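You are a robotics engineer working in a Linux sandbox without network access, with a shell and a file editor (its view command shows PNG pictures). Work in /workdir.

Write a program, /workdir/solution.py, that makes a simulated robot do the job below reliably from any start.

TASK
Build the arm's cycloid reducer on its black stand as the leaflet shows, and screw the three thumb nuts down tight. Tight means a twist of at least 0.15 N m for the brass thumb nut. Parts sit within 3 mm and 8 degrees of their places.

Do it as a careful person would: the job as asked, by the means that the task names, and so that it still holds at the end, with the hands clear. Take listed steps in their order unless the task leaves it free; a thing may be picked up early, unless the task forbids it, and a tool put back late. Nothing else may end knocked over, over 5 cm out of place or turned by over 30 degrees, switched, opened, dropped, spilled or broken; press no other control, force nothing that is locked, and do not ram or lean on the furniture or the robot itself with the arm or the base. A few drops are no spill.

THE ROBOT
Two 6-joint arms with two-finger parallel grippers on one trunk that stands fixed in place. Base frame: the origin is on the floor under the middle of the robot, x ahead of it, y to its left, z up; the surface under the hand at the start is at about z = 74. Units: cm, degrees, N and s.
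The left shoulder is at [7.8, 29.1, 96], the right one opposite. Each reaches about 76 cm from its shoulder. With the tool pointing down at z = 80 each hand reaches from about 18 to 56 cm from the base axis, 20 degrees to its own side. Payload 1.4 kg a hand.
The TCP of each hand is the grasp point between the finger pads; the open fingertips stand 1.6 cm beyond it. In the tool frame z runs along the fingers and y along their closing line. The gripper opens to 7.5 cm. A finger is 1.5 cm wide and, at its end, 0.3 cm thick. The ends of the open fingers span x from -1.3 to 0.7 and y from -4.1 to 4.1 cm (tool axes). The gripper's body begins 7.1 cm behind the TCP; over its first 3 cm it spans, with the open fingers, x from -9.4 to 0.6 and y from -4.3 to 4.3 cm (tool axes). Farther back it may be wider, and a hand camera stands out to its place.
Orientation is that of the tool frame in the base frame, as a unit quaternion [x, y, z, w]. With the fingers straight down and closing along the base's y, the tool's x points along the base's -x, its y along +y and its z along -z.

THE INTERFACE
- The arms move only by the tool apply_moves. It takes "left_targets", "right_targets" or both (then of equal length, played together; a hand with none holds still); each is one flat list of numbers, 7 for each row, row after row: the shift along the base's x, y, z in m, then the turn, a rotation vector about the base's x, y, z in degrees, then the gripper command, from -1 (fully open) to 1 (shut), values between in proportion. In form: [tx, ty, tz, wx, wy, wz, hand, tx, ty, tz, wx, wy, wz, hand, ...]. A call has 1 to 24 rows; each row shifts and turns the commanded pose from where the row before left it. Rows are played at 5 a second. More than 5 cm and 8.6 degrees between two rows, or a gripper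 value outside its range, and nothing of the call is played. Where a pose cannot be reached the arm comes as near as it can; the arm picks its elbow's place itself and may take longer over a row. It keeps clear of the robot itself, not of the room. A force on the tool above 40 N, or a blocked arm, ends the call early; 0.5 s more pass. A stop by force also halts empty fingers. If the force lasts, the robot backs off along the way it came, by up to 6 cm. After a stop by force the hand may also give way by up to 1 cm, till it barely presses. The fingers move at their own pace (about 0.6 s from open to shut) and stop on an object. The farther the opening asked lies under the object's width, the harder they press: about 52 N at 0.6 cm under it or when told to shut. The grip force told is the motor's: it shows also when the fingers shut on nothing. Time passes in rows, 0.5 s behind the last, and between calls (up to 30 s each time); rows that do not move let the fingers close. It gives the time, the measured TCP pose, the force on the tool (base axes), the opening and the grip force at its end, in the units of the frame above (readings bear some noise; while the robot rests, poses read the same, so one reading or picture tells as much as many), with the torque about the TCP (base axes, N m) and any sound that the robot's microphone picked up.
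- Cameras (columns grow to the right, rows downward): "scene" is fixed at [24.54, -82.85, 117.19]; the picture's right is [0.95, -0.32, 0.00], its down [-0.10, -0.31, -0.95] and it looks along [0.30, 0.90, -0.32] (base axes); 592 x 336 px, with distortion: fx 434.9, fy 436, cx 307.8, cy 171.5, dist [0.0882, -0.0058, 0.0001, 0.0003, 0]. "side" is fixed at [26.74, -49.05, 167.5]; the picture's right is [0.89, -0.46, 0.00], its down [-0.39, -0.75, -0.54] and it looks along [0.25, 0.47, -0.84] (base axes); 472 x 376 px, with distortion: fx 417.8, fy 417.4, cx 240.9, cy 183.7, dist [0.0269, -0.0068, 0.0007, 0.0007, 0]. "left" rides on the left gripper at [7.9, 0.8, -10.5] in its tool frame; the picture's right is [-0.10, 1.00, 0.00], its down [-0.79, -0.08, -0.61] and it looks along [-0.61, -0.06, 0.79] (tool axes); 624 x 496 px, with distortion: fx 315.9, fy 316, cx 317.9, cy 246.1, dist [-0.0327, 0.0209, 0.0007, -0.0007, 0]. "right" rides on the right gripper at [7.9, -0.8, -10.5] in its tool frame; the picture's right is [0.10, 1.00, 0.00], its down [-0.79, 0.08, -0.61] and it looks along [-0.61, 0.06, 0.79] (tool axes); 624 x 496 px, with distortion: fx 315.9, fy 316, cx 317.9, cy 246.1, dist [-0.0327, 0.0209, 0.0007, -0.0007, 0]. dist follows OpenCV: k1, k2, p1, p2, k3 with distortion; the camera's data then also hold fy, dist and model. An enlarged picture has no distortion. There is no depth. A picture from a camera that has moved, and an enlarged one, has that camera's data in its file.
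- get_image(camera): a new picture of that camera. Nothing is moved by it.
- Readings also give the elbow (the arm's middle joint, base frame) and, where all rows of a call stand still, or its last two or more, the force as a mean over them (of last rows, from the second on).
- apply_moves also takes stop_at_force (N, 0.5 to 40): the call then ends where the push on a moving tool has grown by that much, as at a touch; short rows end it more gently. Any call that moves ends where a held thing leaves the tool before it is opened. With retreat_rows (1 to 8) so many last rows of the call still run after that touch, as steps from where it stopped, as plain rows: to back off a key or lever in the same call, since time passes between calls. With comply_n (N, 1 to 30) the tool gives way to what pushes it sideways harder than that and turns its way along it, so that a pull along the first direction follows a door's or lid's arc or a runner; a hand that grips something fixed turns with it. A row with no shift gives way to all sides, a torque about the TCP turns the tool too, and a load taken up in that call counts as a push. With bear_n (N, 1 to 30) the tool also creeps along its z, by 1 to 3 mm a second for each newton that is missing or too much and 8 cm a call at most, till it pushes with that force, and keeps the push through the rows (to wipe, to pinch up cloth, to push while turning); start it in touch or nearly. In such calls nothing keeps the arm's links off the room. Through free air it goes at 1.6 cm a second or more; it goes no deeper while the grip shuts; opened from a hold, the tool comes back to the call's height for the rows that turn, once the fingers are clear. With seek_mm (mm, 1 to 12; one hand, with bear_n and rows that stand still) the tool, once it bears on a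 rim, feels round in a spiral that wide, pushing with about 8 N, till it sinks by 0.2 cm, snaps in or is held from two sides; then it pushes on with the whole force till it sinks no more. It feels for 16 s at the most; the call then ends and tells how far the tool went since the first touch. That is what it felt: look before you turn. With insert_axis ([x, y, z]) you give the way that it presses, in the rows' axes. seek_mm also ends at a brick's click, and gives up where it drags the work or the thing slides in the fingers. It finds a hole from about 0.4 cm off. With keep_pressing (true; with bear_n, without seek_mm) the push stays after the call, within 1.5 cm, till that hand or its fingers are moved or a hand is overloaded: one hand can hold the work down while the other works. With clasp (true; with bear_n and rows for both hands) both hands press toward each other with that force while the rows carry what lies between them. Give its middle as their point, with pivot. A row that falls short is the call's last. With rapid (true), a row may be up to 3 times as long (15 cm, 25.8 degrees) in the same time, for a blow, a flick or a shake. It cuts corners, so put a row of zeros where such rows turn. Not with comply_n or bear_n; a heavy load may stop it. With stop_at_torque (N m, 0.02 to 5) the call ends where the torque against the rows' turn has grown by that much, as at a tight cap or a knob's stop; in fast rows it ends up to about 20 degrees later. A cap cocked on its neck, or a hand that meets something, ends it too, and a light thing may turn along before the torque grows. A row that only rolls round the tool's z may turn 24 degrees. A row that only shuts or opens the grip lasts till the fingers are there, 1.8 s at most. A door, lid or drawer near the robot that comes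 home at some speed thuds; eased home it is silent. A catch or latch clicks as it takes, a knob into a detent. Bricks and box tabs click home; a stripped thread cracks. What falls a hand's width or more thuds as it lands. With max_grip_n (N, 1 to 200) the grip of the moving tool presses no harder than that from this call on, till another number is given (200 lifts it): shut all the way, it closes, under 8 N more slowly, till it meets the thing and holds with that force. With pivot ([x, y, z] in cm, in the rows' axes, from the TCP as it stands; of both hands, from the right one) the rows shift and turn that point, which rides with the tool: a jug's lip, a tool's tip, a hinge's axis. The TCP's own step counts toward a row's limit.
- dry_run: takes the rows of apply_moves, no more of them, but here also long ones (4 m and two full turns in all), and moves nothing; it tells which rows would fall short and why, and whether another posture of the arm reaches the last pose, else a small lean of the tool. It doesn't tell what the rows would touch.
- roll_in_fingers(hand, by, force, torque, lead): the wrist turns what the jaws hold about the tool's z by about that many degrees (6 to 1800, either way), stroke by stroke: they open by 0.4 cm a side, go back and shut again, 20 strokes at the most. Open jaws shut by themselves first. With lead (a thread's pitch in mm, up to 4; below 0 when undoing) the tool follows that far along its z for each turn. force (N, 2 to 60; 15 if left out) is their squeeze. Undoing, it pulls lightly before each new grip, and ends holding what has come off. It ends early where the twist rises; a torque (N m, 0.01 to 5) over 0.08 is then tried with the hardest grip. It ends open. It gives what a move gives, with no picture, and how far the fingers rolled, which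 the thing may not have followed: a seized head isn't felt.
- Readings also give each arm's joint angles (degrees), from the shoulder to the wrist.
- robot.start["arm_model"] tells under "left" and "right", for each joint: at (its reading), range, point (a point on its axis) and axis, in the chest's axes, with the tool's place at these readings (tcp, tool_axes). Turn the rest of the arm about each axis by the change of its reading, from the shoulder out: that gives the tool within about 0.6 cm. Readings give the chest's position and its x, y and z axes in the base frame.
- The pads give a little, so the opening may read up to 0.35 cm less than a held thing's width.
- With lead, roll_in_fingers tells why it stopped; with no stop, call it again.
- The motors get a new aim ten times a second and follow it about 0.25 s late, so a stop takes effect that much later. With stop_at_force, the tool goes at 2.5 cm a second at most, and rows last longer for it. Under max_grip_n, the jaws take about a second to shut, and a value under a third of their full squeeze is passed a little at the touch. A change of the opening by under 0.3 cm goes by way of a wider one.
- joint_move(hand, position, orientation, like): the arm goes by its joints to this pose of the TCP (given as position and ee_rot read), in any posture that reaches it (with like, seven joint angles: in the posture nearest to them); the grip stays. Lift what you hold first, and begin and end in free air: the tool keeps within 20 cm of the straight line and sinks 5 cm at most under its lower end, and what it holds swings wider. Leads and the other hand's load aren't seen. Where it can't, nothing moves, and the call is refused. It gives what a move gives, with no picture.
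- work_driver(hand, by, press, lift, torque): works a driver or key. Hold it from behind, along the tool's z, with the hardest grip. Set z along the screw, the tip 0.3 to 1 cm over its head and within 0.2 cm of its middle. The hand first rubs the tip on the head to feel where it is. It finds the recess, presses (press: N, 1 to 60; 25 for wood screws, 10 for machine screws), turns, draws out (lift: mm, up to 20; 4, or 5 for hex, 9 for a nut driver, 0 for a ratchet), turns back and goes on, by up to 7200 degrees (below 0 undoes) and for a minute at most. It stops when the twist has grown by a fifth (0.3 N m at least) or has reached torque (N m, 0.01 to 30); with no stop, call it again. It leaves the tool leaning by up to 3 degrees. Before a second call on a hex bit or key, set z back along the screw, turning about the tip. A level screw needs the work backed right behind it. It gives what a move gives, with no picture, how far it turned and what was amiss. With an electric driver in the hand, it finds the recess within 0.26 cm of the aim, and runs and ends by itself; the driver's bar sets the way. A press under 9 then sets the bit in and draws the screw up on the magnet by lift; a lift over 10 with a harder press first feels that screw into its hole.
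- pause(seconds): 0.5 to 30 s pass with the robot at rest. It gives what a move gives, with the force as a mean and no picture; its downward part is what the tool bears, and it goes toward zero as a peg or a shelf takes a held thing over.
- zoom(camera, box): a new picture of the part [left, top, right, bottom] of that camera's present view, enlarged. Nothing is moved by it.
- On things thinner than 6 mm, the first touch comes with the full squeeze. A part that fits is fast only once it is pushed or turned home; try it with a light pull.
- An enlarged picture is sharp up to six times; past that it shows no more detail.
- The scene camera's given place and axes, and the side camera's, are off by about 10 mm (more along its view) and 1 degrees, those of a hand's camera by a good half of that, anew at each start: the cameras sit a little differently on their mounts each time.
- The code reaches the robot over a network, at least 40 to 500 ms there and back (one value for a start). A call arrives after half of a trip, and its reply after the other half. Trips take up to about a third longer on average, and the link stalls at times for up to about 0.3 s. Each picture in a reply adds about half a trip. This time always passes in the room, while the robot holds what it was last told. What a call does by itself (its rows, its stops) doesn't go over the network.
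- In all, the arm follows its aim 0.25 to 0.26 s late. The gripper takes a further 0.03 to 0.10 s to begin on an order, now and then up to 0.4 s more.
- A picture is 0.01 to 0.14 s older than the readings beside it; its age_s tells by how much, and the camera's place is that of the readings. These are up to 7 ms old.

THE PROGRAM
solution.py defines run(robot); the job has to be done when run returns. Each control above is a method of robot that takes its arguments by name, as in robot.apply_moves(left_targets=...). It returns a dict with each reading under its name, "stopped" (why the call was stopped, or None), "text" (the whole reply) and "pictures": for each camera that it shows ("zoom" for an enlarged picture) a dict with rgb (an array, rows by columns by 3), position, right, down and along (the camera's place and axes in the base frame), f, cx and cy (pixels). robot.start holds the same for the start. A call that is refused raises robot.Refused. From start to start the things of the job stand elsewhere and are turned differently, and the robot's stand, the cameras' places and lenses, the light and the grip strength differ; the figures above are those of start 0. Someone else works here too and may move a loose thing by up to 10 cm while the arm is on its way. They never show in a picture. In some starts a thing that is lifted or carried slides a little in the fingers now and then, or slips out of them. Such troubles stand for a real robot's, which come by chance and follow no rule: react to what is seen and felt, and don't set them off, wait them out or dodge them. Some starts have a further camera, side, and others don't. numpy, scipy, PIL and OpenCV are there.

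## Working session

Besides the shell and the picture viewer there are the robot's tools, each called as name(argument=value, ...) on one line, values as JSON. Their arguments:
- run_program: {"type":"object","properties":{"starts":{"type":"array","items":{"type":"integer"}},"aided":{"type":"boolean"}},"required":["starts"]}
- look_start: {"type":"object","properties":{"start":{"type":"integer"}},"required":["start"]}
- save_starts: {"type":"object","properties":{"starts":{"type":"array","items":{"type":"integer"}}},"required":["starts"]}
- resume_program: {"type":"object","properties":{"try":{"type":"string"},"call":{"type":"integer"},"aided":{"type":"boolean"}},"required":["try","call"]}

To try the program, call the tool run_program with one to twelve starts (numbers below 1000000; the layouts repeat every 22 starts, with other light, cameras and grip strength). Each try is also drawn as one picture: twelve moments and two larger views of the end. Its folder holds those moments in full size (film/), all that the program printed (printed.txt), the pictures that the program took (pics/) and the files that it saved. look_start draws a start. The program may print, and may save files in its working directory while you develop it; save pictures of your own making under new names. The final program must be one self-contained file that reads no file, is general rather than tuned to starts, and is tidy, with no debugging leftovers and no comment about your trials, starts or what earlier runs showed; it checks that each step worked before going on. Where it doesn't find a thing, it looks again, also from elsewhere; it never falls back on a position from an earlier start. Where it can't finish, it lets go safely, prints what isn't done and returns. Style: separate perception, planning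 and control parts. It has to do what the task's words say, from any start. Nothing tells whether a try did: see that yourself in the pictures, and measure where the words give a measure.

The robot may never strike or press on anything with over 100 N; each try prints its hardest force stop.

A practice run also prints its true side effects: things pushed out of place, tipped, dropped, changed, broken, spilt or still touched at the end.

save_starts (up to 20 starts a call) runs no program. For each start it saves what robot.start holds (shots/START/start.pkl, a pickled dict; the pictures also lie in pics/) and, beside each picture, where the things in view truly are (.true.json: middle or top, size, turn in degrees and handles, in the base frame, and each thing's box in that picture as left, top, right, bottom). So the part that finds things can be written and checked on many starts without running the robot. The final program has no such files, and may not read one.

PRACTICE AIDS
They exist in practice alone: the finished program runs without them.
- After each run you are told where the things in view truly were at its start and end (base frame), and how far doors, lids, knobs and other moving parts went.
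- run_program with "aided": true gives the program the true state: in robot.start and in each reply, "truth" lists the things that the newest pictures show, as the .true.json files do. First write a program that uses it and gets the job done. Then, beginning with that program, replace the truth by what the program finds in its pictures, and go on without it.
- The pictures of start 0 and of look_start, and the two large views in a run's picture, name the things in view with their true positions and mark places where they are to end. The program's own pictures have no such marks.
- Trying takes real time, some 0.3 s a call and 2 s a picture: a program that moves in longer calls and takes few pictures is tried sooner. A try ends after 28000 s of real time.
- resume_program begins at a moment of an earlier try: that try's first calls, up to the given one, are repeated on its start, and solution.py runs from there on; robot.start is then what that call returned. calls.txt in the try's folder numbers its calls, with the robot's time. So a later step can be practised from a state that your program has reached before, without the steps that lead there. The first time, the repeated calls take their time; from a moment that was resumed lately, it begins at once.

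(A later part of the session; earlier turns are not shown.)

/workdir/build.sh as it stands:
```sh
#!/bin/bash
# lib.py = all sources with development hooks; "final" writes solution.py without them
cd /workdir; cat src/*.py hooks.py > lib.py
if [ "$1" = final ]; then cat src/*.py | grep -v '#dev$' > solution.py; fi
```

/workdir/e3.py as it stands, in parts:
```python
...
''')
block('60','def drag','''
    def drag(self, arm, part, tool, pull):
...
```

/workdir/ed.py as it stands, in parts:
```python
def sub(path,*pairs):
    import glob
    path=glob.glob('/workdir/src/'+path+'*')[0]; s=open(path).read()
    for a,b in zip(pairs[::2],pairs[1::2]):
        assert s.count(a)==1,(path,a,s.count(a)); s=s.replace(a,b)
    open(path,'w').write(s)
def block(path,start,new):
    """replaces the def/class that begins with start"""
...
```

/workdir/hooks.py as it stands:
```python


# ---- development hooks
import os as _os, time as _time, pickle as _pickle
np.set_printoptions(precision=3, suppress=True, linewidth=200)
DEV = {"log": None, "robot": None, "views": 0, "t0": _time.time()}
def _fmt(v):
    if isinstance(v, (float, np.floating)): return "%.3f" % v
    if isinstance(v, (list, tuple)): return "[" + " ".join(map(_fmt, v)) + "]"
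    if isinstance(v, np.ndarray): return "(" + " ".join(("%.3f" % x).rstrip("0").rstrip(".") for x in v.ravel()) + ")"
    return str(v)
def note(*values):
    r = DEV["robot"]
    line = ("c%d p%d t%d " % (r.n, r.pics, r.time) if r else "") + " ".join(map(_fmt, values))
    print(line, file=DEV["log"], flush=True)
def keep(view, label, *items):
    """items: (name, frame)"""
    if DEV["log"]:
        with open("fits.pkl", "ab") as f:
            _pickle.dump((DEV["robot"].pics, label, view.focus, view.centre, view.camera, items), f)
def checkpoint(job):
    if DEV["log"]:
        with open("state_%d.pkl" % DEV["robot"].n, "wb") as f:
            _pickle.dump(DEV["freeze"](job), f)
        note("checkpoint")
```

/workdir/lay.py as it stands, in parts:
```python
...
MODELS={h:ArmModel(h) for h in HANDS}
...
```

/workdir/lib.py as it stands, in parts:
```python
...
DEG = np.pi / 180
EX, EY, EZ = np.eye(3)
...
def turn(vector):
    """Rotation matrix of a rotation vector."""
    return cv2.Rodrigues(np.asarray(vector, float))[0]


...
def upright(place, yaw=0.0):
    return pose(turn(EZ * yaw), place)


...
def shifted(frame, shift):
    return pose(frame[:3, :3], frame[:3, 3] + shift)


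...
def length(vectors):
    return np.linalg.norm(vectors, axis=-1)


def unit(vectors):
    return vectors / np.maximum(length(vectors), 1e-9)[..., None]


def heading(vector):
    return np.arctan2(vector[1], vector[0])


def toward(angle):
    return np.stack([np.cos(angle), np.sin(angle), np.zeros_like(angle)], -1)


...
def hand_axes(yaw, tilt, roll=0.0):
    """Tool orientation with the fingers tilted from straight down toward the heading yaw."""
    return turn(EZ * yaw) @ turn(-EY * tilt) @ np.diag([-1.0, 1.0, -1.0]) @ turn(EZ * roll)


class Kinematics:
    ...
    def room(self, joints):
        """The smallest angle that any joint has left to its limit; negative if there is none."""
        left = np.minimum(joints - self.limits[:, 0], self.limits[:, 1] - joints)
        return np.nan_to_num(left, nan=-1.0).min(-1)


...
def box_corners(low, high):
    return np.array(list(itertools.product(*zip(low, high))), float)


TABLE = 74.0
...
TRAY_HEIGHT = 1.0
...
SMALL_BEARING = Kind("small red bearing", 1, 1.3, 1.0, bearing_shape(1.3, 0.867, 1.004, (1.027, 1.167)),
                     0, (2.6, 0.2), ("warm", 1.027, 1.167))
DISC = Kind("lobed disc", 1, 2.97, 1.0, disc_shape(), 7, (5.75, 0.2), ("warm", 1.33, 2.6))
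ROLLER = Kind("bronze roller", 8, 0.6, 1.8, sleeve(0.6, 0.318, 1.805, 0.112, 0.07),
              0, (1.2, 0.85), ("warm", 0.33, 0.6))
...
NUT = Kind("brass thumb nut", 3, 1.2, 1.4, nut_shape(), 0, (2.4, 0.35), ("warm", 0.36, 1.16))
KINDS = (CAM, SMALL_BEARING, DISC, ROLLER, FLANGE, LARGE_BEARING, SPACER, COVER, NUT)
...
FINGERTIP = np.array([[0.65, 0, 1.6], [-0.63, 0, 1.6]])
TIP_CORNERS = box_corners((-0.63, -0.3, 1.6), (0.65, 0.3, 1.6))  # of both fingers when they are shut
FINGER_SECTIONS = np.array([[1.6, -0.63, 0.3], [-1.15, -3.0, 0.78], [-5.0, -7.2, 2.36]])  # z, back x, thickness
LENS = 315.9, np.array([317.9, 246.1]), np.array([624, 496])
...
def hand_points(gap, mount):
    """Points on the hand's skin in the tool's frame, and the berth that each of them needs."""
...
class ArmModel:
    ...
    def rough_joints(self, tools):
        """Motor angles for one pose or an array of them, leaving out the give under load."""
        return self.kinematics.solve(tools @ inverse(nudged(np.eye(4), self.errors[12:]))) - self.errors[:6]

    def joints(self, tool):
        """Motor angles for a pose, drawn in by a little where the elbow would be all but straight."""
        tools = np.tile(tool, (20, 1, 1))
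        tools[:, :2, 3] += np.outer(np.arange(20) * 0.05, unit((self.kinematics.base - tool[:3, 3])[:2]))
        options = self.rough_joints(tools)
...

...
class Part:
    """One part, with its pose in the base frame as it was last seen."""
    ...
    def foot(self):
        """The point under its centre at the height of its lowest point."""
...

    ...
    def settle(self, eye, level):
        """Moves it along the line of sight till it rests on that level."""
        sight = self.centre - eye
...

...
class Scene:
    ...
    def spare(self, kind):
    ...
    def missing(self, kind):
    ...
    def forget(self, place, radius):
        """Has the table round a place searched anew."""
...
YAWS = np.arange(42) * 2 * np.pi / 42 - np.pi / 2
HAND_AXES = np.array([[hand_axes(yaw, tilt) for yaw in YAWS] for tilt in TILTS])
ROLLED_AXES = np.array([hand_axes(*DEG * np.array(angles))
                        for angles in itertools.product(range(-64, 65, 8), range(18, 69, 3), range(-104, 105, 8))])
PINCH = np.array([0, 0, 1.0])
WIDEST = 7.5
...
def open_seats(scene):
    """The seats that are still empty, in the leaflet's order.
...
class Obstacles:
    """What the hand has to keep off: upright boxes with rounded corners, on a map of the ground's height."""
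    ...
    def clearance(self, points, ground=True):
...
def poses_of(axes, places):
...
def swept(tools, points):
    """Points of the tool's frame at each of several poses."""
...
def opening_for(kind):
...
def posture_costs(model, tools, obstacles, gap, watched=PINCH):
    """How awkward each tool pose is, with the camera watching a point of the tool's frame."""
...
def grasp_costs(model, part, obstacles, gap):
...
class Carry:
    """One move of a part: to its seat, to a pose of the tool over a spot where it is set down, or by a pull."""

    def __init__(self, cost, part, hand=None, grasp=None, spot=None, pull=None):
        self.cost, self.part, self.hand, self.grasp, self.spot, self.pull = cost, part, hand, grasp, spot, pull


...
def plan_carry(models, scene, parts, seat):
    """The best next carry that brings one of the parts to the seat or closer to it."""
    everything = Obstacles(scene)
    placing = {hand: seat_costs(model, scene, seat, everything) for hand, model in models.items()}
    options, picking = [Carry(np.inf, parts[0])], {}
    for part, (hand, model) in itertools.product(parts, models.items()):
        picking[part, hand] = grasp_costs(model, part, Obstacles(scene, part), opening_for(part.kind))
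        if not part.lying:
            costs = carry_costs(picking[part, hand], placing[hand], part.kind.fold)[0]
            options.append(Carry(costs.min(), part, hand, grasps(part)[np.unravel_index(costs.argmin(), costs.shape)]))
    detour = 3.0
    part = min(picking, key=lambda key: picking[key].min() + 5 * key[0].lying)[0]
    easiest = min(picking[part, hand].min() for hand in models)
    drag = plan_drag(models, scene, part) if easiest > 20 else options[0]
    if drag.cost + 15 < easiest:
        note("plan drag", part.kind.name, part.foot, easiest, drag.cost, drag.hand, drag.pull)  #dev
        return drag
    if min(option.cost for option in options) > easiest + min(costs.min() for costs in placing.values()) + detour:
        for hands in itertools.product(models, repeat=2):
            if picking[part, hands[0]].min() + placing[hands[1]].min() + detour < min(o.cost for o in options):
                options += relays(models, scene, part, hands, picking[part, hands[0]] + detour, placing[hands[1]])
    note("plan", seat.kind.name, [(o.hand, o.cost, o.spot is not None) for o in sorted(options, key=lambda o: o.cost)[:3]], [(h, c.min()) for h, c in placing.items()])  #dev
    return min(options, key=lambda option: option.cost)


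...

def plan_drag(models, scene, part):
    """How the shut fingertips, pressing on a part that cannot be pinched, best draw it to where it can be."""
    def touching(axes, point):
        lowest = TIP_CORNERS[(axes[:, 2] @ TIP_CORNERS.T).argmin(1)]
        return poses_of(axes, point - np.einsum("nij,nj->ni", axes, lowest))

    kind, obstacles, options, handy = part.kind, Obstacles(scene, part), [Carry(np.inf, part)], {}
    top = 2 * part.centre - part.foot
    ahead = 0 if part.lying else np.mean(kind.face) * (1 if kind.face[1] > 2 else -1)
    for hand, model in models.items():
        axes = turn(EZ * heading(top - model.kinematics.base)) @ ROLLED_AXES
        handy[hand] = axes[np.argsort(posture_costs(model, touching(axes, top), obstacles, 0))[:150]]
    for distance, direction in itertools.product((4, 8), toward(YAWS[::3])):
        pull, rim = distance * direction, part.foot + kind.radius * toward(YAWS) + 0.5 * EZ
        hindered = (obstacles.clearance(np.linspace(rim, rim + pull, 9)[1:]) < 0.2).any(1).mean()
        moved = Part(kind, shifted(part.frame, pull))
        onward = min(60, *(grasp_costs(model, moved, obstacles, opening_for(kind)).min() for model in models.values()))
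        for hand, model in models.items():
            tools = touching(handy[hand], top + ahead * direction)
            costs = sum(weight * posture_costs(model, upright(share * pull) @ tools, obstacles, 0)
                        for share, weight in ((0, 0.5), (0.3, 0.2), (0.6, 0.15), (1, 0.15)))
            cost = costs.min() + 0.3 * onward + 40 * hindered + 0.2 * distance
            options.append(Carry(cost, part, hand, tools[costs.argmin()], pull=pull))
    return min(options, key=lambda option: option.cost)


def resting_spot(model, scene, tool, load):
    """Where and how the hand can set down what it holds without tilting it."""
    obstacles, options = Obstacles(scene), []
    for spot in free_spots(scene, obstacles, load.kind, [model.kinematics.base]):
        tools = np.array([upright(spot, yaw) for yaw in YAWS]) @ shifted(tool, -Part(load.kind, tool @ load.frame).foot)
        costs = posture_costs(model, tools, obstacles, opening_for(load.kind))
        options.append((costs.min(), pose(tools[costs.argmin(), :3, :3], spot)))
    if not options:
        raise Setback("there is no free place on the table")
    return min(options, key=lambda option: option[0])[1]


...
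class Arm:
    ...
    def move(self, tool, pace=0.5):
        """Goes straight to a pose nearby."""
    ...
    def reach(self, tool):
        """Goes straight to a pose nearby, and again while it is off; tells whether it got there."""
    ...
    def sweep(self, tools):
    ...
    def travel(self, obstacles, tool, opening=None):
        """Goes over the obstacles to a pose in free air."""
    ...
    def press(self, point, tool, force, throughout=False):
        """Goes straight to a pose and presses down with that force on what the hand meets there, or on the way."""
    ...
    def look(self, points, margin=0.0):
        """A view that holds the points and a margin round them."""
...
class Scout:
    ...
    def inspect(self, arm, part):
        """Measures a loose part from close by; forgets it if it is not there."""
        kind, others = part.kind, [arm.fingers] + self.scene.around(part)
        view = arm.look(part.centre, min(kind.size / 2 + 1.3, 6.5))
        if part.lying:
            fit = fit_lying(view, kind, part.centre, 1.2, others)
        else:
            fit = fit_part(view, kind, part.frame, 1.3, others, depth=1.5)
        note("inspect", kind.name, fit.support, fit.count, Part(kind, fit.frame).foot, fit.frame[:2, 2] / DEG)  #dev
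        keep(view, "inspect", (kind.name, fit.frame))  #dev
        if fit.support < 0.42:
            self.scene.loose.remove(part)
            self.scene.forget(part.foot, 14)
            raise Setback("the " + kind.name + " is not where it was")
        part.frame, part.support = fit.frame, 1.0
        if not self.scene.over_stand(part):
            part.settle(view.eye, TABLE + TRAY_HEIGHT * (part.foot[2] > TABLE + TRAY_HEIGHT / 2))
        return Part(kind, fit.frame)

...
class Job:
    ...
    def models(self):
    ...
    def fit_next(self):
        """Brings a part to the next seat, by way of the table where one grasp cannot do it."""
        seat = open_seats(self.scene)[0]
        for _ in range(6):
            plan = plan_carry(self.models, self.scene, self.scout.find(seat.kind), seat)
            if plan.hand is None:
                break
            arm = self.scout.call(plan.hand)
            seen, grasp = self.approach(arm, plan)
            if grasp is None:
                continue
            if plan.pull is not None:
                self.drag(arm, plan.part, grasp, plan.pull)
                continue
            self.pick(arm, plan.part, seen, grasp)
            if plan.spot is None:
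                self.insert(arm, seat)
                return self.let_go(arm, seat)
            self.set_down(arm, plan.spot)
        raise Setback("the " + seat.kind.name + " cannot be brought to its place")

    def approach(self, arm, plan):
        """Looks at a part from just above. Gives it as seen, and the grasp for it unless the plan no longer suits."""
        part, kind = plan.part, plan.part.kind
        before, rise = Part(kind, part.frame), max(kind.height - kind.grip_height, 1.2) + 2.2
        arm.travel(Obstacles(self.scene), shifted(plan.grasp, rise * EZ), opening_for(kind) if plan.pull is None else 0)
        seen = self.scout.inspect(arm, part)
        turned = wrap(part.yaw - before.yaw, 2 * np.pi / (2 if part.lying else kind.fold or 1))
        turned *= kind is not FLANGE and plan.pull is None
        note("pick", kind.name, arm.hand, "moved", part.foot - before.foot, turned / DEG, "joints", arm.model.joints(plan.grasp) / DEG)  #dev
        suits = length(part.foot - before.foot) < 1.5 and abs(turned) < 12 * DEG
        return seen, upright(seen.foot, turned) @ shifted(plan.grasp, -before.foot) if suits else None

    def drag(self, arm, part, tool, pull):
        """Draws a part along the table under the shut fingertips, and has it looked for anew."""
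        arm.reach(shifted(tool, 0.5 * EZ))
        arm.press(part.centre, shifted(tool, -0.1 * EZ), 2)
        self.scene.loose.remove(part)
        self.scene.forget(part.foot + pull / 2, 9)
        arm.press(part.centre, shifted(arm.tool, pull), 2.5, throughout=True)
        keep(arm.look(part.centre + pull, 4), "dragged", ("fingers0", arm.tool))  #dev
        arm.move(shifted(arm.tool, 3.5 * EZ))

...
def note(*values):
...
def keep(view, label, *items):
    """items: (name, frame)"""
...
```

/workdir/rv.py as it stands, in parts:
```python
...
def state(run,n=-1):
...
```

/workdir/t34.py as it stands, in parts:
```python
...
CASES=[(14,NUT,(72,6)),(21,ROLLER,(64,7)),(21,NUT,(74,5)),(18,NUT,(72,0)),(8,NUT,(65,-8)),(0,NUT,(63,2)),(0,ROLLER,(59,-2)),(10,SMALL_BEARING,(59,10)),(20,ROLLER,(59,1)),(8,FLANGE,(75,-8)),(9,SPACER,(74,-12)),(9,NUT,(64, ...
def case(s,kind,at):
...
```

```bash
cd /workdir; cat ed.py; cat > e1.py <<'E'
from ed import *
block('40','def plan_drag','''def plan_push(models, scene, part):
    """How the lower finger of the open, rolled hand best sweeps a part that cannot be pinched to where it can be."""
    kind, obstacles, best = part.kind, Obstacles(scene, part), Carry(np.inf, part)
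    radius = max(kind.radius, part.lying * kind.height / 2)
    rim = part.foot + radius * toward(YAWS) + 0.5 * EZ
    for swing, side, (hand, model) in itertools.product(sorted(range(-64, 65, 8), key=abs), (1, -1), models.items()):
        yaw = heading(part.foot - model.kinematics.base) + swing * DEG
        way, corner = toward(yaw + side * np.pi / 2), FINGERTIP[0] - side * (WIDEST / 2 + 0.3) * EY
        axes = np.array([hand_axes(yaw, tilt * DEG, side * roll * DEG)
                         for tilt in range(20, 75, 2) for roll in range(24, 97, 8)])
        start = part.foot + 0.2 * EZ + (0.5 + radius / 4) * toward(yaw) - (radius + 0.9) * way
        tools = poses_of(axes, start - axes @ corner)
        costs, toll = posture_costs(model, tools, obstacles, WIDEST, corner), 0
        for distance in range(2, 13, 2):
            toll += 0.3 + 6 * (obstacles.clearance(rim + distance * way).min() < 0.1)
            if costs.min() + toll > min(best.cost, 60):
                break
            push, moved = (distance + 1) * way, Part(kind, shifted(part.frame, distance * way))
            costs = np.maximum(costs, posture_costs(model, upright(push) @ tools, obstacles, WIDEST, corner))
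            onward = min(grasp_costs(other, moved, obstacles, opening_for(kind)).min() for other in models.values())
            if costs.min() + toll + 0.5 * onward < best.cost:
                best = Carry(costs.min() + toll + 0.5 * onward, part, hand, tools[costs.argmin()], push=push)
    return best
''')
sub('40','''ROLLED_AXES = np.array([hand_axes(*DEG * np.array(angles))
                        for angles in itertools.product(range(-64, 65, 8), range(18, 69, 3), range(-104, 105, 8))])
''','',
'or by a pull."""','or by a push."""','spot=None, pull=None','spot=None, push=None','self.spot, self.pull = cost, part, hand, grasp, spot, pull','self.spot, self.push = cost, part, hand, grasp, spot, push',
'''    drag = plan_drag(models, scene, part) if easiest > 20 else options[0]
    if drag.cost + 15 < easiest:
        note("plan drag", part.kind.name, part.foot, easiest, drag.cost, drag.hand, drag.pull)  #dev
        return drag
''','''    sweep = plan_push(models, scene, part) if easiest > 18 else options[0]
    if sweep.cost + 8 < easiest:
        note("plan push", part.kind.name, part.foot, easiest, sweep.cost, sweep.hand, sweep.push)  #dev
        return sweep
''',
'def resting_spot(','''def hover(model, obstacles, part, grasp):
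    """The lowest pose over a grasp from which the camera sees the top of the part."""
    kind, outward = part.kind, toward(heading(part.foot - model.kinematics.base))
    lowest = shifted(grasp, EZ * (max(kind.height - kind.grip_height, 1.2) + 2.2))
    rim = 2 * part.centre - part.foot + min(kind.radius, 1) * toward(YAWS[::7])
    for extra in range(0, 11, 2):
        tool = shifted(lowest, extra * (EZ + 0.25 * outward))
        sight_lines = np.linspace(rim, (tool @ model.mount)[:3, 3], 24)[1:]
        if (obstacles.clearance(sight_lines) > 0).all(0).mean() > 0.7 and model.kinematics.room(model.joints(tool)) > 0:
            return tool
    return lowest


def resting_spot(''')
sub('25','TIP_CORNERS = box_corners((-0.63, -0.3, 1.6), (0.65, 0.3, 1.6))  # of both fingers when they are shut\n','')
sub('55','''            part.settle(view.eye, TABLE + TRAY_HEIGHT * (part.foot[2] > TABLE + TRAY_HEIGHT / 2))
''','''            level = TABLE + TRAY_HEIGHT * (part.foot[2] > TABLE + TRAY_HEIGHT / 2)
            part.frame = shifted(part.frame, EZ * (level - part.foot[2]))
''')
sub('60','''            if plan.pull is not None:
                self.drag(arm, plan.part, grasp, plan.pull)''','''            if plan.push is not None:
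                self.sweep(arm, plan.part, grasp, plan.push)''',
'''        before, rise = Part(kind, part.frame), max(kind.height - kind.grip_height, 1.2) + 2.2
        arm.travel(Obstacles(self.scene), shifted(plan.grasp, rise * EZ), opening_for(kind) if plan.pull is None else 0)
''','''        before, above = Part(kind, part.frame), hover(arm.model, Obstacles(self.scene, part), part, plan.grasp)
        arm.travel(Obstacles(self.scene), above, opening_for(kind) if plan.push is None else WIDEST)
''','plan.pull is None','plan.push is None')
block('60','    def drag','''    def sweep(self, arm, part, tool, push):
        """Pushes a part aside with a fingertip that slides on the table, and has it looked for anew."""
        arm.reach(shifted(tool, 0.4 * EZ))
        arm.press(part.foot, shifted(tool, -0.2 * EZ), 1)
        self.scene.loose.remove(part)
        self.scene.forget(part.foot + push / 2, 9)
        keep(arm.look(part.centre, 4), "dragged", ("fingers7.5", arm.tool))  #dev
        arm.press(part.foot, shifted(tool, push - 0.2 * EZ), 1, throughout=True)
        keep(arm.look(part.centre + push, 4), "dragged", ("fingers7.5", arm.tool))  #dev
        arm.move(shifted(arm.tool, 0.5 * EZ - unit(push)))
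        arm.move(shifted(arm.tool, 3.5 * EZ))
''')
E
python e1.py && ./build.sh && sed -i 's/p\.pull/p.push/g' lay.py && cat > t37.py <<'E'
from t34 import *
import time
CASES.append((9,DISC,(72,0))); CASES.append((21,SMALL_BEARING,(68,7)))
for c in [CASES[int(i)] for i in sys.argv[1:]]:
    sc,part=case(*c); k=part.kind; ob=Obstacles(sc,part); t=time.time()
    pc=min(grasp_costs(m,part,ob,opening_for(k)).min() for m in MODELS.values())
    p=plan_push(MODELS,sc,part)
    if not p.hand: print(c[0],k.name,'none'); continue
    m=MODELS[p.hand]; P,b=hand_points(7.5,m.mount)
    end=min(grasp_costs(m,Part(k,shifted(part.frame,p.push-unit(p.push))),ob,opening_for(k)).min() for m in MODELS.values())
    cl=[(ob.clearance(swept(upright(s*p.push)@p.grasp,P))+(P[:,2]>0)).min().round(2) for s in(0,.5,1)]
    print(c[0],k.name,'pinch %.1f push %.1f end %.1f'%(pc,p.cost,end),p.hand,p.push.round(1),(m.rough_joints(p.grasp)/DEG).round(),'tilt %.0f'%(np.arccos(-p.grasp[2,2])/DEG),np.array(cl),'lead %.2f'%(p.grasp[:3,0]@unit(p.push)),'low %.2f'%swept(p.grasp,P)[:,2].min(),'hover',(hover(m,ob,part,p.grasp)-p.grasp)[2,3].round(1),'%.0fs'%(time.time()-t),flush=True)
E
(python t37.py 0 1 2 3 4 > a.txt &  python t37.py 7 9 13 14 5 > b.txt; wait); cat a.txt b.txt
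```

```text
def sub(path,*pairs):
    import glob
    path=glob.glob('/workdir/src/'+path+'*')[0]; s=open(path).read()
    for a,b in zip(pairs[::2],pairs[1::2]):
        assert s.count(a)==1,(path,a,s.count(a)); s=s.replace(a,b)
    open(path,'w').write(s)
def block(path,start,new):
    """replaces the def/class that begins with start"""
    import glob,re
    path=glob.glob('/workdir/src/'+path+'*')[0]; L=open(path).read().split('\n')
    ix=[i for i,l in enumerate(L) if l.lstrip().startswith(start)]; assert len(ix)==1,(start,ix)
    i=ix[0]; ind=len(L[i])-len(L[i].lstrip()); j=i+1
    while j<len(L) and (not L[j].strip() or len(L[j])-len(L[j].lstrip())>ind): j+=1
    if new.strip():
        while not L[j-1].strip(): j-=1
        L[i:j]=new.strip('\n').split('\n')
    else: del L[i:j]
    open(path,'w').write('\n'.join(L))
14 brass thumb nut pinch 84.8 drag 14.4 end 1.2 left [0. 8. 0.] [-14.  85. -55.   0. -28. -32.] [0.01 1.13 1.13] vis 1.00 38s
    view left 1 7.1 [63. 10. 98.]
    view left -1 7.9 [51. -4. 97.]
    view right 1 6.5 [ 64.  -9. 100.]
    view right -1 7.9 [51.  4. 97.]
21 bronze roller pinch 33.4 drag 3.1 end 0.9 left [1.7 3.6 0. ] [ -9.  76. -39.  10. -42. -36.] [0.44 1.46 1.91] vis 1.00 28s
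21 brass thumb nut pinch 46.8 drag 2.1 end 1.9 left [-1.7  3.6  0. ] [-20.  82. -48.  -6. -15.  48.] [1.   0.93 1.22] vis 1.00 14s
18 brass thumb nut pinch 25.8 drag 2.3 end 1.6 left [-1.7  3.6  0. ] [-22.  83. -50.  -4. -23.  53.] [1.22 1.22 0.63] vis 1.00 30s
8 brass thumb nut pinch 70.2 drag 20.8 end 1.3 left [0. 8. 0.] [-24.  87. -58.   2. -28. -32.] [-0.06  0.15  1.13] vis 1.00 47s
    view left 1 7.3 [60. -0. 98.]
    view left -1 8.3 [ 45. -12.  97.]
    view right 1 1.3 [ 57. -15. 101.]
    view right -1 1.3 [ 50.  -3. 100.]Traceback (most recent call last):
  File "/workdir/e1.py", line 66, in <module>
    block('60','    def drag','''    def sweep(self, arm, part, tool, push):
    ~~~~~^^^^^^^^^^^^^^^^^^^^^^^^^^^^^^^^^^^^^^^^^^^^^^^^^^^^^^^^^^^^^^^^^^^
            """Pushes a part aside with a fingertip that slides on the table, and has it looked for anew."""
            ^^^^^^^^^^^^^^^^^^^^^^^^^^^^^^^^^^^^^^^^^^^^^^^^^^^^^^^^^^^^^^^^^^^^^^^^^^^^^^^^^^^^^^^^^^^^^^^^
    ...<8 lines>...
            arm.move(shifted(arm.tool, 3.5 * EZ))
            ^^^^^^^^^^^^^^^^^^^^^^^^^^^^^^^^^^^^^
    ''')
    ^^^^
  File "/workdir/ed.py", line 11, in block
    ix=[i for i,l in enumerate(L) if l.lstrip().startswith(start)]; assert len(ix)==1,(start,ix)
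                                                                           ^^^^^^^^^^
AssertionError: ('    def drag', [])
Traceback (most recent call last):
  File "/workdir/t37.py", line 4, in <module>
    for c in [CASES[int(i)] for i in sys.argv[1:]]:
              ~~~~~^^^^^^^^
IndexError: list index out of range
```

```bash
cd /workdir; python - <<'E'
s=open('e1.py').read(); s="from ed import *\n"+s[s.index("block('60','    def drag'"):].replace("'    def drag'","'def drag'"); exec(s)
E
./build.sh; sed -i 's/p\.pull/p.push/g' lay.py; cat > t37.py <<'E'
from t34 import *
import time
CASES.append((9,DISC,(72,0))); CASES.append((21,SMALL_BEARING,(68,7)))
for c in [CASES[int(i)] for i in sys.argv[1:]]:
    sc,part=case(*c); k=part.kind; ob=Obstacles(sc,part); t=time.time()
    pc=min(grasp_costs(m,part,ob,opening_for(k)).min() for m in MODELS.values())
    p=plan_push(MODELS,sc,part)
    if not p.hand: print(c[0],k.name,'none'); continue
    m=MODELS[p.hand]; P,b=hand_points(7.5,m.mount)
    end=min(grasp_costs(m,Part(k,shifted(part.frame,p.push-unit(p.push))),ob,opening_for(k)).min() for m in MODELS.values())
    cl=[(ob.clearance(swept(upright(s*p.push)@p.grasp,P))+(P[:,2]>0)).min().round(2) for s in(0,.5,1)]
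    print(c[0],k.name,'pinch %.1f push %.1f end %.1f'%(pc,p.cost,end),p.hand,p.push.round(1),(m.rough_joints(p.grasp)/DEG).round(),'tilt %.0f'%(np.arccos(-p.grasp[2,2])/DEG),np.array(cl),'lead %.2f'%(p.grasp[:3,0]@unit(p.push)),'low %.2f'%swept(p.grasp,P)[:,2].min(),'hover',(hover(m,ob,part,p.grasp)-p.grasp)[2,3].round(1),'%.0fs'%(time.time()-t),flush=True)
E
(python t37.py 0 1 2 3 4 > a.txt &  python t37.py 7 9 13 14 5 > b.txt; wait); cat a.txt b.txt
```

```text
14 brass thumb nut pinch 84.8 push 103.2 end 91.1 left [-1.5 -2.6  0. ] [-13.  90. -67.  12. -14. -86.] tilt 56 [ 0.54 -0.12 -0.84] lead 0.99 low 74.09 hover 3.4 6s
21 bronze roller pinch 33.4 push 65.9 end 79.9 left [-2.8 -1.   0. ] [-10.  81. -51.  14. -51. -19.] tilt 64 [ 0.72  0.63 -0.17] lead 0.83 low 74.18 hover 3.4 14s
21 brass thumb nut pinch 46.8 push 10.9 end 16.6 left [ 2.3 10.8  0. ] [-24.  86. -52. -14.  11.  36.] tilt 70 [0.61 0.61 0.61] lead 0.64 low 74.18 hover 3.4 4s
18 brass thumb nut pinch 25.8 push 3.7 end 3.1 right [-0.9  2.9  0. ] [ 20.  83. -45. -11.  -3.  89.] tilt 64 [0.79 0.79 0.79] lead 1.00 low 74.20 hover 3.4 5s
8 brass thumb nut pinch 70.2 push 81.0 end 77.5 right [-1.1  2.8  0. ] [ 17.  79. -59.  32.   2.  53.] tilt 38 [-0.27 -0.69 -0.44] lead 0.83 low 74.19 hover 5.4 22s
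10 small red bearing pinch 19.8 push 23.2 end 7.1 left [-0.3  5.   0. ] [-22.  76. -56.  47.  11.   1.] tilt 26 [0.28 0.14 0.01] lead 0.41 low 74.19 hover 3.4 19s
8 output flange pinch 28.2 push 3.9 end 3.3 right [ 2.2 -6.7  0. ] [ 22.  84. -43. -25.  -4. -47.] tilt 74 [0.45 0.45 0.45] lead 0.74 low 74.13 hover 4.3 2s
9 lobed disc pinch 66.3 push 3.8 end 1.7 right [-2.   6.7  0. ] [ 18.  84. -45. -17.  -1.  88.] tilt 68 [0.65 0.65 0.64] lead 1.00 low 74.20 hover 3.4 3s
21 small red bearing pinch 6.0 push 1.0 end 1.0 left [0.7 2.9 0. ] [-22.  73. -38.   4.   8.  18.] tilt 52 [0.87 0.81 0.81] lead 0.41 low 74.18 hover 3.4 4s
0 brass thumb nut pinch 15.9 push 1.5 end 0.8 right [ 1.1 -4.9  0. ] [ 32.  75. -46.  14. -14. -11.] tilt 48 [0.64 1.18 1.18] lead 0.41 low 74.18 hover 3.4 26s
```

```bash
cd /workdir; cat > t40.py <<'E'
from t34 import *
s=int(sys.argv[1]); job=state('019_start%d'%s,0); sc=job.scene; models={h:a.model for h,a in job.arms.items()}
kind,at={14:(NUT,(71,4)),8:(NUT,(65,-8)),21:(ROLLER,(64,7))}[s]
part=min(sc.spare(kind),key=lambda p:length(p.foot[:2]-at)); print('stand',sc.stand[:3,3],heading(sc.stand[:,0])/DEG,'part',part.foot,[(p.kind.name,p.foot.round(1)[:2]) for p in sc.loose if 0<length(p.foot-part.foot)<14])
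if kind is NUT: sc.loose=[p for p in sc.loose if p.kind is NUT]
else: sc.loose=[p for p in sc.loose if p.kind not in GEAR and (p.kind is not ROLLER or p is part)]
ob=Obstacles(sc,part)
print('pinch cost; rows dy, cols dx')
for dy in (6,4,2,0,-2,-4,-6):
    print(dy,[int(min(999,*(grasp_costs(m,Part(kind,shifted(part.frame,(dx,dy,0))),ob,kind.width+1).min() for m in models.values()))) for dx in (-2,0,2,4)])
AX=np.array([hand_axes(*DEG*np.array(a)) for a in itertools.product(range(-64,65,6),range(18,75,3),range(-104,105,8))])
print('lowest tip')
for dy in (3,1.5,0,-1.5,-3):
  row=[]
  for dx in (-1.5,0,1.5):
    best=(9,)
    for (h,m),gap in itertools.product(models.items(),(0,7.5)):
        C=box_corners((-.63,-.3-gap/2,1.6),(.65,.3+gap/2,1.6)); p=part.foot+(dx,dy,1.0); ax=turn(EZ*heading(p-m.kinematics.base))@AX
        T=poses_of(ax,p-np.einsum('nij,nj->ni',ax,C[(ax[:,2]@C.T).argmin(1)])); J=m.rough_joints(T); ok=(m.kinematics.room(J)>2*DEG)&(J[:,2]>-63*DEG)
        if not ok.any(): continue
        P,b=hand_points(gap,m.mount); cl=(ob.clearance(swept(T[ok],P))).min(-1); i=cl.argmax()
        best=min(best,(-cl[i],h[0],gap,(J[ok][i][4:]/DEG).round()))
    row.append('%.1f %s'%(-best[0],best[1:]))
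  print(dy,row)
E
(python t40.py 14 > a.txt &  python t40.py 8 > b.txt; wait); python t40.py 21 > c.txt; cat a.txt b.txt c.txt | sed 's/array//g'
```

```text
stand [58.007 -0.128 80.199] -1.3055403363171623 part [70.971  3.59  74.   ] [('cover', ([76.3, 15.1])), ('white spacer', ([76.5,  5.9]))]
pinch cost; rows dy, cols dx
6 [6, 2, 3, 28]
4 [21, 10, 20, 47]
2 [64, 66, 45, 76]
0 [99, 85, 56, 110]
-2 [111, 92, 69, 154]
-4 [114, 100, 92, 999]
-6 [110, 88, 64, 124]
lowest tip
3 ["1.0 ('l', 7.5, ([-13., -75.]))", "1.0 ('l', 7.5, ([-26., -84.]))", "1.0 ('l', 0, ([-19., -79.]))"]
1.5 ["0.9 ('l', 7.5, ([-38., -32.]))", "1.0 ('l', 7.5, ([-21., -73.]))", "1.0 ('l', 7.5, ([-15., -78.]))"]
0 ["0.5 ('l', 7.5, ([-42., -51.]))", "0.7 ('l', 7.5, ([-29., -73.]))", "0.7 ('l', 7.5, ([ 3., -2.]))"]
-1.5 ["-0.2 ('l', 7.5, ([-48., -27.]))", "0.2 ('l', 7.5, ([-29., -65.]))", "0.5 ('l', 7.5, ([4., 6.]))"]
-3 ["-0.5 ('r', 7.5, ([37., 66.]))", "0.1 ('l', 7.5, ([-31., -76.]))", "0.2 ('l', 7.5, ([ 5., 14.]))"]
stand [53.209 -9.362 80.199] -0.6219071351935017 part [64.95  -7.751 74.   ] [('output flange', ([74.3, -8. ]))]
pinch cost; rows dy, cols dx
6 [35, 4, 7, 6]
4 [62, 40, 31, 19]
2 [71, 53, 64, 15]
0 [67, 44, 50, 9]
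-2 [63, 40, 43, 3]
-4 [61, 37, 37, 1]
-6 [57, 27, 26, 1]
lowest tip
3 ["0.7 ('l', 7.5, ([-54., -29.]))", "1.0 ('l', 0, ([-25., -59.]))", "1.0 ('l', 0, ([-13., -75.]))"]
1.5 ["0.3 ('l', 7.5, ([-48., -41.]))", "0.9 ('r', 7.5, ([37., 37.]))", "1.0 ('r', 7.5, ([27., 62.]))"]
0 ["0.4 ('r', 7.5, ([53., 35.]))", "0.8 ('r', 7.5, ([26., 32.]))", "1.0 ('r', 7.5, ([25., 61.]))"]
-1.5 ["0.5 ('r', 7.5, ([61., 24.]))", "1.0 ('r', 7.5, ([44., 39.]))", "1.0 ('r', 7.5, ([31., 56.]))"]
-3 ["0.4 ('r', 7.5, ([59., 21.]))", "1.0 ('r', 7.5, ([41., 37.]))", "1.0 ('r', 7.5, ([24., 60.]))"]
stand [55.019  1.36  80.198] 0.4978053974441894 part [65.39   7.142 74.   ] [('brass thumb nut', ([75.2,  5.4])), ('small red bearing', ([69.1,  7.2])), ('bronze roller', ([70.9, -0.3]))]
pinch cost; rows dy, cols dx
6 [0, 0, 0, 1]
4 [2, 0, 1, 1]
2 [44, 6, 1, 1]
0 [72, 30, 9, 14]
-2 [96, 64, 48, 38]
-4 [101, 71, 55, 51]
-6 [105, 82, 62, 64]
lowest tip
3 ["0.0 ('l', 0, ([-51., -44.]))", "1.0 ('l', 0, ([-29., -51.]))", "1.0 ('l', 0, ([-28., -68.]))"]
1.5 ["-0.0 ('l', 0, ([ -7., -73.]))", "0.9 ('l', 0, ([-37.,  42.]))", "1.0 ('l', 0, ([-28., -68.]))"]
0 ["-0.0 ('l', 0, ([-39., -48.]))", "0.9 ('l', 0, ([-31., -53.]))", "1.0 ('l', 0, ([-19., -63.]))"]
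-1.5 ["-0.0 ('l', 7.5, ([-62., -44.]))", "0.8 ('l', 7.5, ([-60., -22.]))", "1.0 ('l', 0, ([-36., -57.]))"]
-3 ["-0.0 ('l', 7.5, ([-65.,  -5.]))", "0.5 ('l', 7.5, ([-54., -41.]))", "0.9 ('l', 7.5, ([-38., -54.]))"]
```

```bash
cd /workdir; ls shots/14 shots/14/pics; python - <<'E'
import cv2,glob,numpy as np
ims=[]
for s in (14,8):
    f=sorted(glob.glob(f'/workdir/runs/019_start{s}/film/*'))
    im=cv2.imread(f[-2]); print(im.shape); ims.append(im)
cv2.imwrite('/workdir/v/a.png',np.hstack(ims))
E
```

```text
shots/14:
pics
start.pkl

shots/14/pics:
000_left.json
000_left.png
000_left.true.json
000_right.json
000_right.png
000_right.true.json
000_scene.json
000_scene.png
000_scene.true.json
000_side.json
000_side.png
000_side.true.json
(400, 640, 3)
(400, 640, 3)
```

```bash
cd /workdir; cat > e1.py <<'E'
from ed import *
sub('40','for roll in range(24, 97, 8)])','for roll in range(0, 91, 6)])',
'''        start = part.foot + 0.2 * EZ + (0.5 + radius / 4) * toward(yaw) - (radius + 0.9) * way
''','''        start = part.foot + height * EZ + (0.15 + radius / 4) * toward(yaw) - (radius + 0.7) * way
''','''    radius = max(kind.radius, part.lying * kind.height / 2)
''','''    radius = max(kind.radius, part.lying * kind.height / 2)
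    height = min(2 * (part.centre - part.foot)[2] - 0.65, 0.85)
''','range(-64, 65, 8), key=abs','range(-66, 67, 6), key=abs')
E
python e1.py; ./build.sh; cat > t41.py <<'E'
from t34 import *
import time
for i in sys.argv[1:]:
    s,k,at=[(14,NUT,(71,4)),(8,NUT,(65,-8)),(21,ROLLER,(64,7)),(21,NUT,(75,5)),(21,SMALL_BEARING,(69,7)),(9,DISC,(72,0)),(21,ROLLER,(71,0))][int(i)]
    job=state('019_start%d'%s,0); sc=job.scene; M={h:a.model for h,a in job.arms.items()}
    part=min(sc.spare(k),key=lambda p:length(p.foot[:2]-at))
    while True:
        seat=open_seats(sc)[0]; sp=[p for p in sc.spare(seat.kind) if p is not part]
        if seat.kind is k and len(sp)<=max(0,-sc.missing(k)): break
        if sp: sc.loose.remove(sp[0])
        sc.seat(Part(seat.kind,seat.frame))
    sc.loose=[p for p in sc.loose if KINDS.index(p.kind)>=KINDS.index(k)]
    if k is NUT: sc.fitted=[p for p in sc.fitted if p.kind is not NUT]
    ob=Obstacles(sc,part); t=time.time()
    pc=min(grasp_costs(m,part,ob,opening_for(k)).min() for m in M.values())
    p=plan_push(M,sc,part)
    if not p.hand: print(s,k.name,'none'); continue
    m=M[p.hand]; P,b=hand_points(7.5,m.mount)
    end=min(grasp_costs(m,Part(k,shifted(part.frame,p.push-unit(p.push))),ob,opening_for(k)).min() for m in M.values())
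    cl=[(ob.clearance(swept(upright(s*p.push)@p.grasp,P))+(P[:,2]>0)) for s in(0,.5,1)]
    print(s,k.name,'pinch %.1f push %.1f end %.1f'%(pc,p.cost,end),p.hand,p.push.round(1),(m.rough_joints(p.grasp)/DEG).round(),'tilt %.0f'%(np.arccos(-p.grasp[2,2])/DEG),np.min(cl,1).round(2),P[cl[0].argmin()].round(1),'lead %.2f'%(p.grasp[:3,0]@unit(p.push)),'hover',(hover(m,ob,part,p.grasp)-p.grasp)[2,3].round(1),'%.0fs'%(time.time()-t),flush=True)
E
(python t41.py 0 1 4 > a.txt &  (python t41.py 2 3 5 6; python t37.py 3 7) > b.txt; wait); cat a.txt b.txt
```

```text
14 brass thumb nut pinch 86.6 push 54.5 end 1.7 left [1.6 8.9 0. ] [-21.  85. -62.  16.   8.  -6.] tilt 52 [-0.51  0.18  1.68] [ 0.6 -5.  -5.5] lead -0.00 hover 3.4 11s
8 brass thumb nut pinch 69.8 push 40.0 end 1.7 right [ 3.2 -8.4  0. ] [ 20.  75. -50.  27.   1.  -9.] tilt 38 [-0.4   0.48  1.73] [ 0.7  5.7 -4. ] lead 0.10 hover 3.4 29s
21 small red bearing pinch 22.8 push 1.9 end 1.4 left [0.4 3.  0. ] [-23.  79. -52.  17.  11.  14.] tilt 50 [0.61 0.77 0.83] [ 0.7 -6.1 -5. ] lead 0.41 hover 3.4 9s
21 bronze roller pinch 39.0 push 40.4 end 0.5 left [-0.4  7.   0. ] [-22.  77. -56.  38.  14. -20.] tilt 36 [-0.45 -0.52  1.27] [ 0.7 -3.8 -4. ] lead -0.00 hover 3.4 23s
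21 brass thumb nut pinch 80.3 push 14.7 end 17.6 left [ 1.7 12.9  0. ] [-25.  90. -59.  -9.  16.  36.] tilt 72 [0.71 1.05 1.05] [  1.8   0.2 -12.2] lead 0.67 hover 3.4 5s
9 lobed disc pinch 64.4 push 4.2 end 3.0 right [-1.6  4.7  0. ] [ 18.  88. -51. -15.   0.  83.] tilt 70 [0.68 0.68 0.68] [ 0.7 -6.1 -5. ] lead 0.99 hover 3.4 5s
21 bronze roller pinch 15.9 push 2.7 end 2.7 right [ 1.  -2.8  0. ] [ 24.  82. -52.   5.  -4.  -6.] tilt 58 [0.76 0.76 0.76] [  0.6   5.  -10. ] lead 0.10 hover 3.4 8s
18 brass thumb nut pinch 25.8 push 3.1 end 2.7 right [-1.3  2.7  0. ] [ 18.  83. -41. -22.   7.  88.] tilt 70 [0.6 0.6 0.6] lead 1.00 low 74.75 hover 3.4 10s
10 small red bearing pinch 19.8 push 4.2 end 0.4 left [0.4 7.  0. ] [-19.  72. -49.  46.   6. -15.] tilt 22 [0.59 0.79 0.99] lead -0.00 low 74.34 hover 3.4 20s
```

```bash
cd /workdir; cat > e1.py <<'E'
from ed import *
block('40','def plan_push','''def pushes(part, axes, way):
    """Tool poses with either open finger just behind a part, and how likely each is to lose it or to tip it over."""
    radius, top = max(part.kind.radius, part.lying * part.kind.height / 2), 2 * (part.centre - part.foot)[2]
    edges = np.concatenate([(FINGER_EDGES + EY * WIDEST / 2) * [1, side, 1] @ np.swapaxes(axes, 1, 2) for side in (1, -1)])
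    lifts = min(top - 0.6, 0.85) - edges[..., 2].min(1)
    edges[..., 2] += lifts[:, None]
    leading = np.exp(edges @ way / 0.08) * (edges[..., 2] < min(top, 2))
    leading /= leading.sum(1, keepdims=True)
    contact = np.einsum("ne,nei->ni", leading, edges)
    breadth = np.sqrt((leading * ((edges - contact[:, None]) @ np.cross(EZ, way)) ** 2).sum(1))
    places = part.foot - (radius + 0.5) * way + np.c_[-contact[:, :2], lifts]
    return poses_of(np.tile(axes, (2, 1, 1)), places), 8 * np.exp(-breadth / 0.2) + 10 * (contact[:, 2] - 2 * radius).clip(0)


def plan_push(models, scene, part):
    """How a fingertip best pushes a part that cannot be pinched to where it can be."""
    kind, obstacles, best = part.kind, Obstacles(scene, part), Carry(np.inf, part)
    rim = part.foot + kind.radius * toward(YAWS) + 0.5 * EZ
    for way, (hand, model) in itertools.product(toward(YAWS[::2]), models.items()):
        tools, risks = pushes(part, turn(EZ * heading(part.foot - model.kinematics.base)) @ ROLLED_AXES, way)
        costs, toll = posture_costs(model, tools, Obstacles(scene), WIDEST), 0
        handy = np.argsort(costs + risks)[:60]
        tools, risks, costs = tools[handy], risks[handy], costs[handy]
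        for distance in range(2, 13, 2):
            toll += 0.3 + 6 * (obstacles.clearance(rim + distance * way).min() < 0.1)
            push, moved = (distance + 0.7) * way, Part(kind, shifted(part.frame, distance * way))
            costs = np.maximum(costs, posture_costs(model, upright(push) @ tools, obstacles, WIDEST))
            effort = (costs + risks).min() + toll
            if effort > min(best.cost, 60):
                break
            onward = min(grasp_costs(other, moved, obstacles, opening_for(kind)).min() for other in models.values())
            if effort + onward / 2 < best.cost:
                best = Carry(effort + onward / 2, part, hand, tools[(costs + risks).argmin()], push=push)
    return best
''')
sub('40','PINCH = np','''ROLLED_AXES = np.array([hand_axes(*DEG * np.array(angles))
                        for angles in itertools.product(range(-64, 65, 8), range(18, 76, 3), range(-90, 91, 10))])
PINCH = np''')
sub('25','FINGER_SECTIONS = np','''FINGER_EDGES = np.vstack([np.linspace((0.65, y, 1.6), (x, y, z), count) for y in (0, 0.3)
                          for x, z, count in ((-0.63, 1.6, 12), (0.65, -0.9, 24))])
FINGER_SECTIONS = np''')
E
python e1.py; ./build.sh; sed -i "s/p.push-unit(p.push)/p.push-.7*unit(p.push)/; s/'lead %.2f'%(p.grasp\[:3,0\]@unit(p.push))/'way',(unit(p.push)@p.grasp[:3,:3]).round(1)/" t41.py t37.py; (python t41.py 0 1 4 5 > a.txt &  (python t41.py 2 3 6; python t37.py 3 7) > b.txt; wait); cat a.txt b.txt
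```

```text
Still running in the background as job /tmp/bash_jobs.1000/0164b4715a67 (pid 6385).
```

```bash
cd /workdir; cat a.txt b.txt; top -bn1 | head -12
```

```text
14 brass thumb nut pinch 86.6 push 46.7 end 1.6 left [1.3 8.6 0. ] [-16.  87. -60.   8. -12.  -2.] tilt 57 [-0.4  -0.23 -0.23] [ 0.7 -6.1 -5. ] way [ 0.   1.  -0.3] hover 3.4 142s
8 brass thumb nut pinch 69.8 push 35.1 end 0.7 right [  0.  -12.7   0. ] [ 13.  82. -56.  19.  46. -59.] tilt 60 [-0.16 -0.09  0.32] [-1.3  6.1 -5. ] way [ 0.6 -0.2 -0.8] hover 3.4 291s
21 small red bearing pinch 22.8 push 2.7 end 1.4 left [0.4 2.7 0. ] [-18.  73. -35.   1.  -2.   1.] tilt 54 [0.56 0.69 0.8 ] [ 0.7 -6.1 -5. ] way [ 0.1  1.  -0.2] hover 3.4 106s
21 bronze roller pinch 39.0 push 19.2 end 2.7 left [1.8 2.  0. ] [-11.  79. -43.   9. -51. -27.] tilt 66 [0.32 0.73 1.4 ] [ 0.7  3.8 -3. ] way [-0.7  0.6 -0.4] hover 3.4 211s
21 brass thumb nut pinch 80.3 push 15.4 end 22.7 left [ 1.6 10.6  0. ] [-23.  90. -55. -16.   3.  49.] tilt 75 [0.97 0.97 0.97] [ 0.7 -6.1 -5. ] way [ 0.8  0.6 -0.2] hover 3.4 45s
21 bronze roller pinch 15.9 push 6.3 end 4.5 right [ 1.5 -2.2  0. ] [ 24.  80. -49.   5.  -6.  -8.] tilt 57 [0.87 0.87 0.87] [  0.6   5.  -10. ] way [ 0.  -1.   0.3] hover 3.4 94s
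18 brass thumb nut pinch 25.8 push 3.8 end 2.9 left [1.  6.6 0. ] [-27.  85. -47. -23.   3.  49.] tilt 75 [0.88 0.97 0.97] way [ 0.8  0.6 -0.3] low 74.78 hover 3.4 123s
top - 03:25:48 up  5:09,  0 users,  load average: 2.07, 1.93, 1.44
Tasks: 84 total, 3 running, 81 sleep, 0 d-sleep, 0 stopped, 0 zombie
%Cpu(s): 88.6 us, 11.4 sy,  0.0 ni,  0.0 id,  0.0 wa,  0.0 hi,  0.0 si,  0.0 st 
MiB Mem :   3984.7 total,   3217.2 free,    701.3 used,    303.9 buff/cache     
MiB Swap:      0.0 total,      0.0 free,      0.0 used.   3283.4 avail Mem 

  PID USER      PR  NI    VIRT    RES    SHR S  %CPU  %MEM     TIME+ COMMAND
 6393 agent     20   0  474648 159740  52952 R  95.4   3.9   9:41.61 python3.13
 6394 agent     20   0  626156 313892  55616 R  95.4   7.7   3:52.83 python3.13
    1 root      10 -10   66580  13988   9888 S   0.0   0.3   1:14.23 process_a+
    2 root      20   0       0      0      0 S   0.0   0.0   0:00.00 kthreadd
    3 root      20   0       0      0      0 S   0.0   0.0   0:00.00 pool_work+
```

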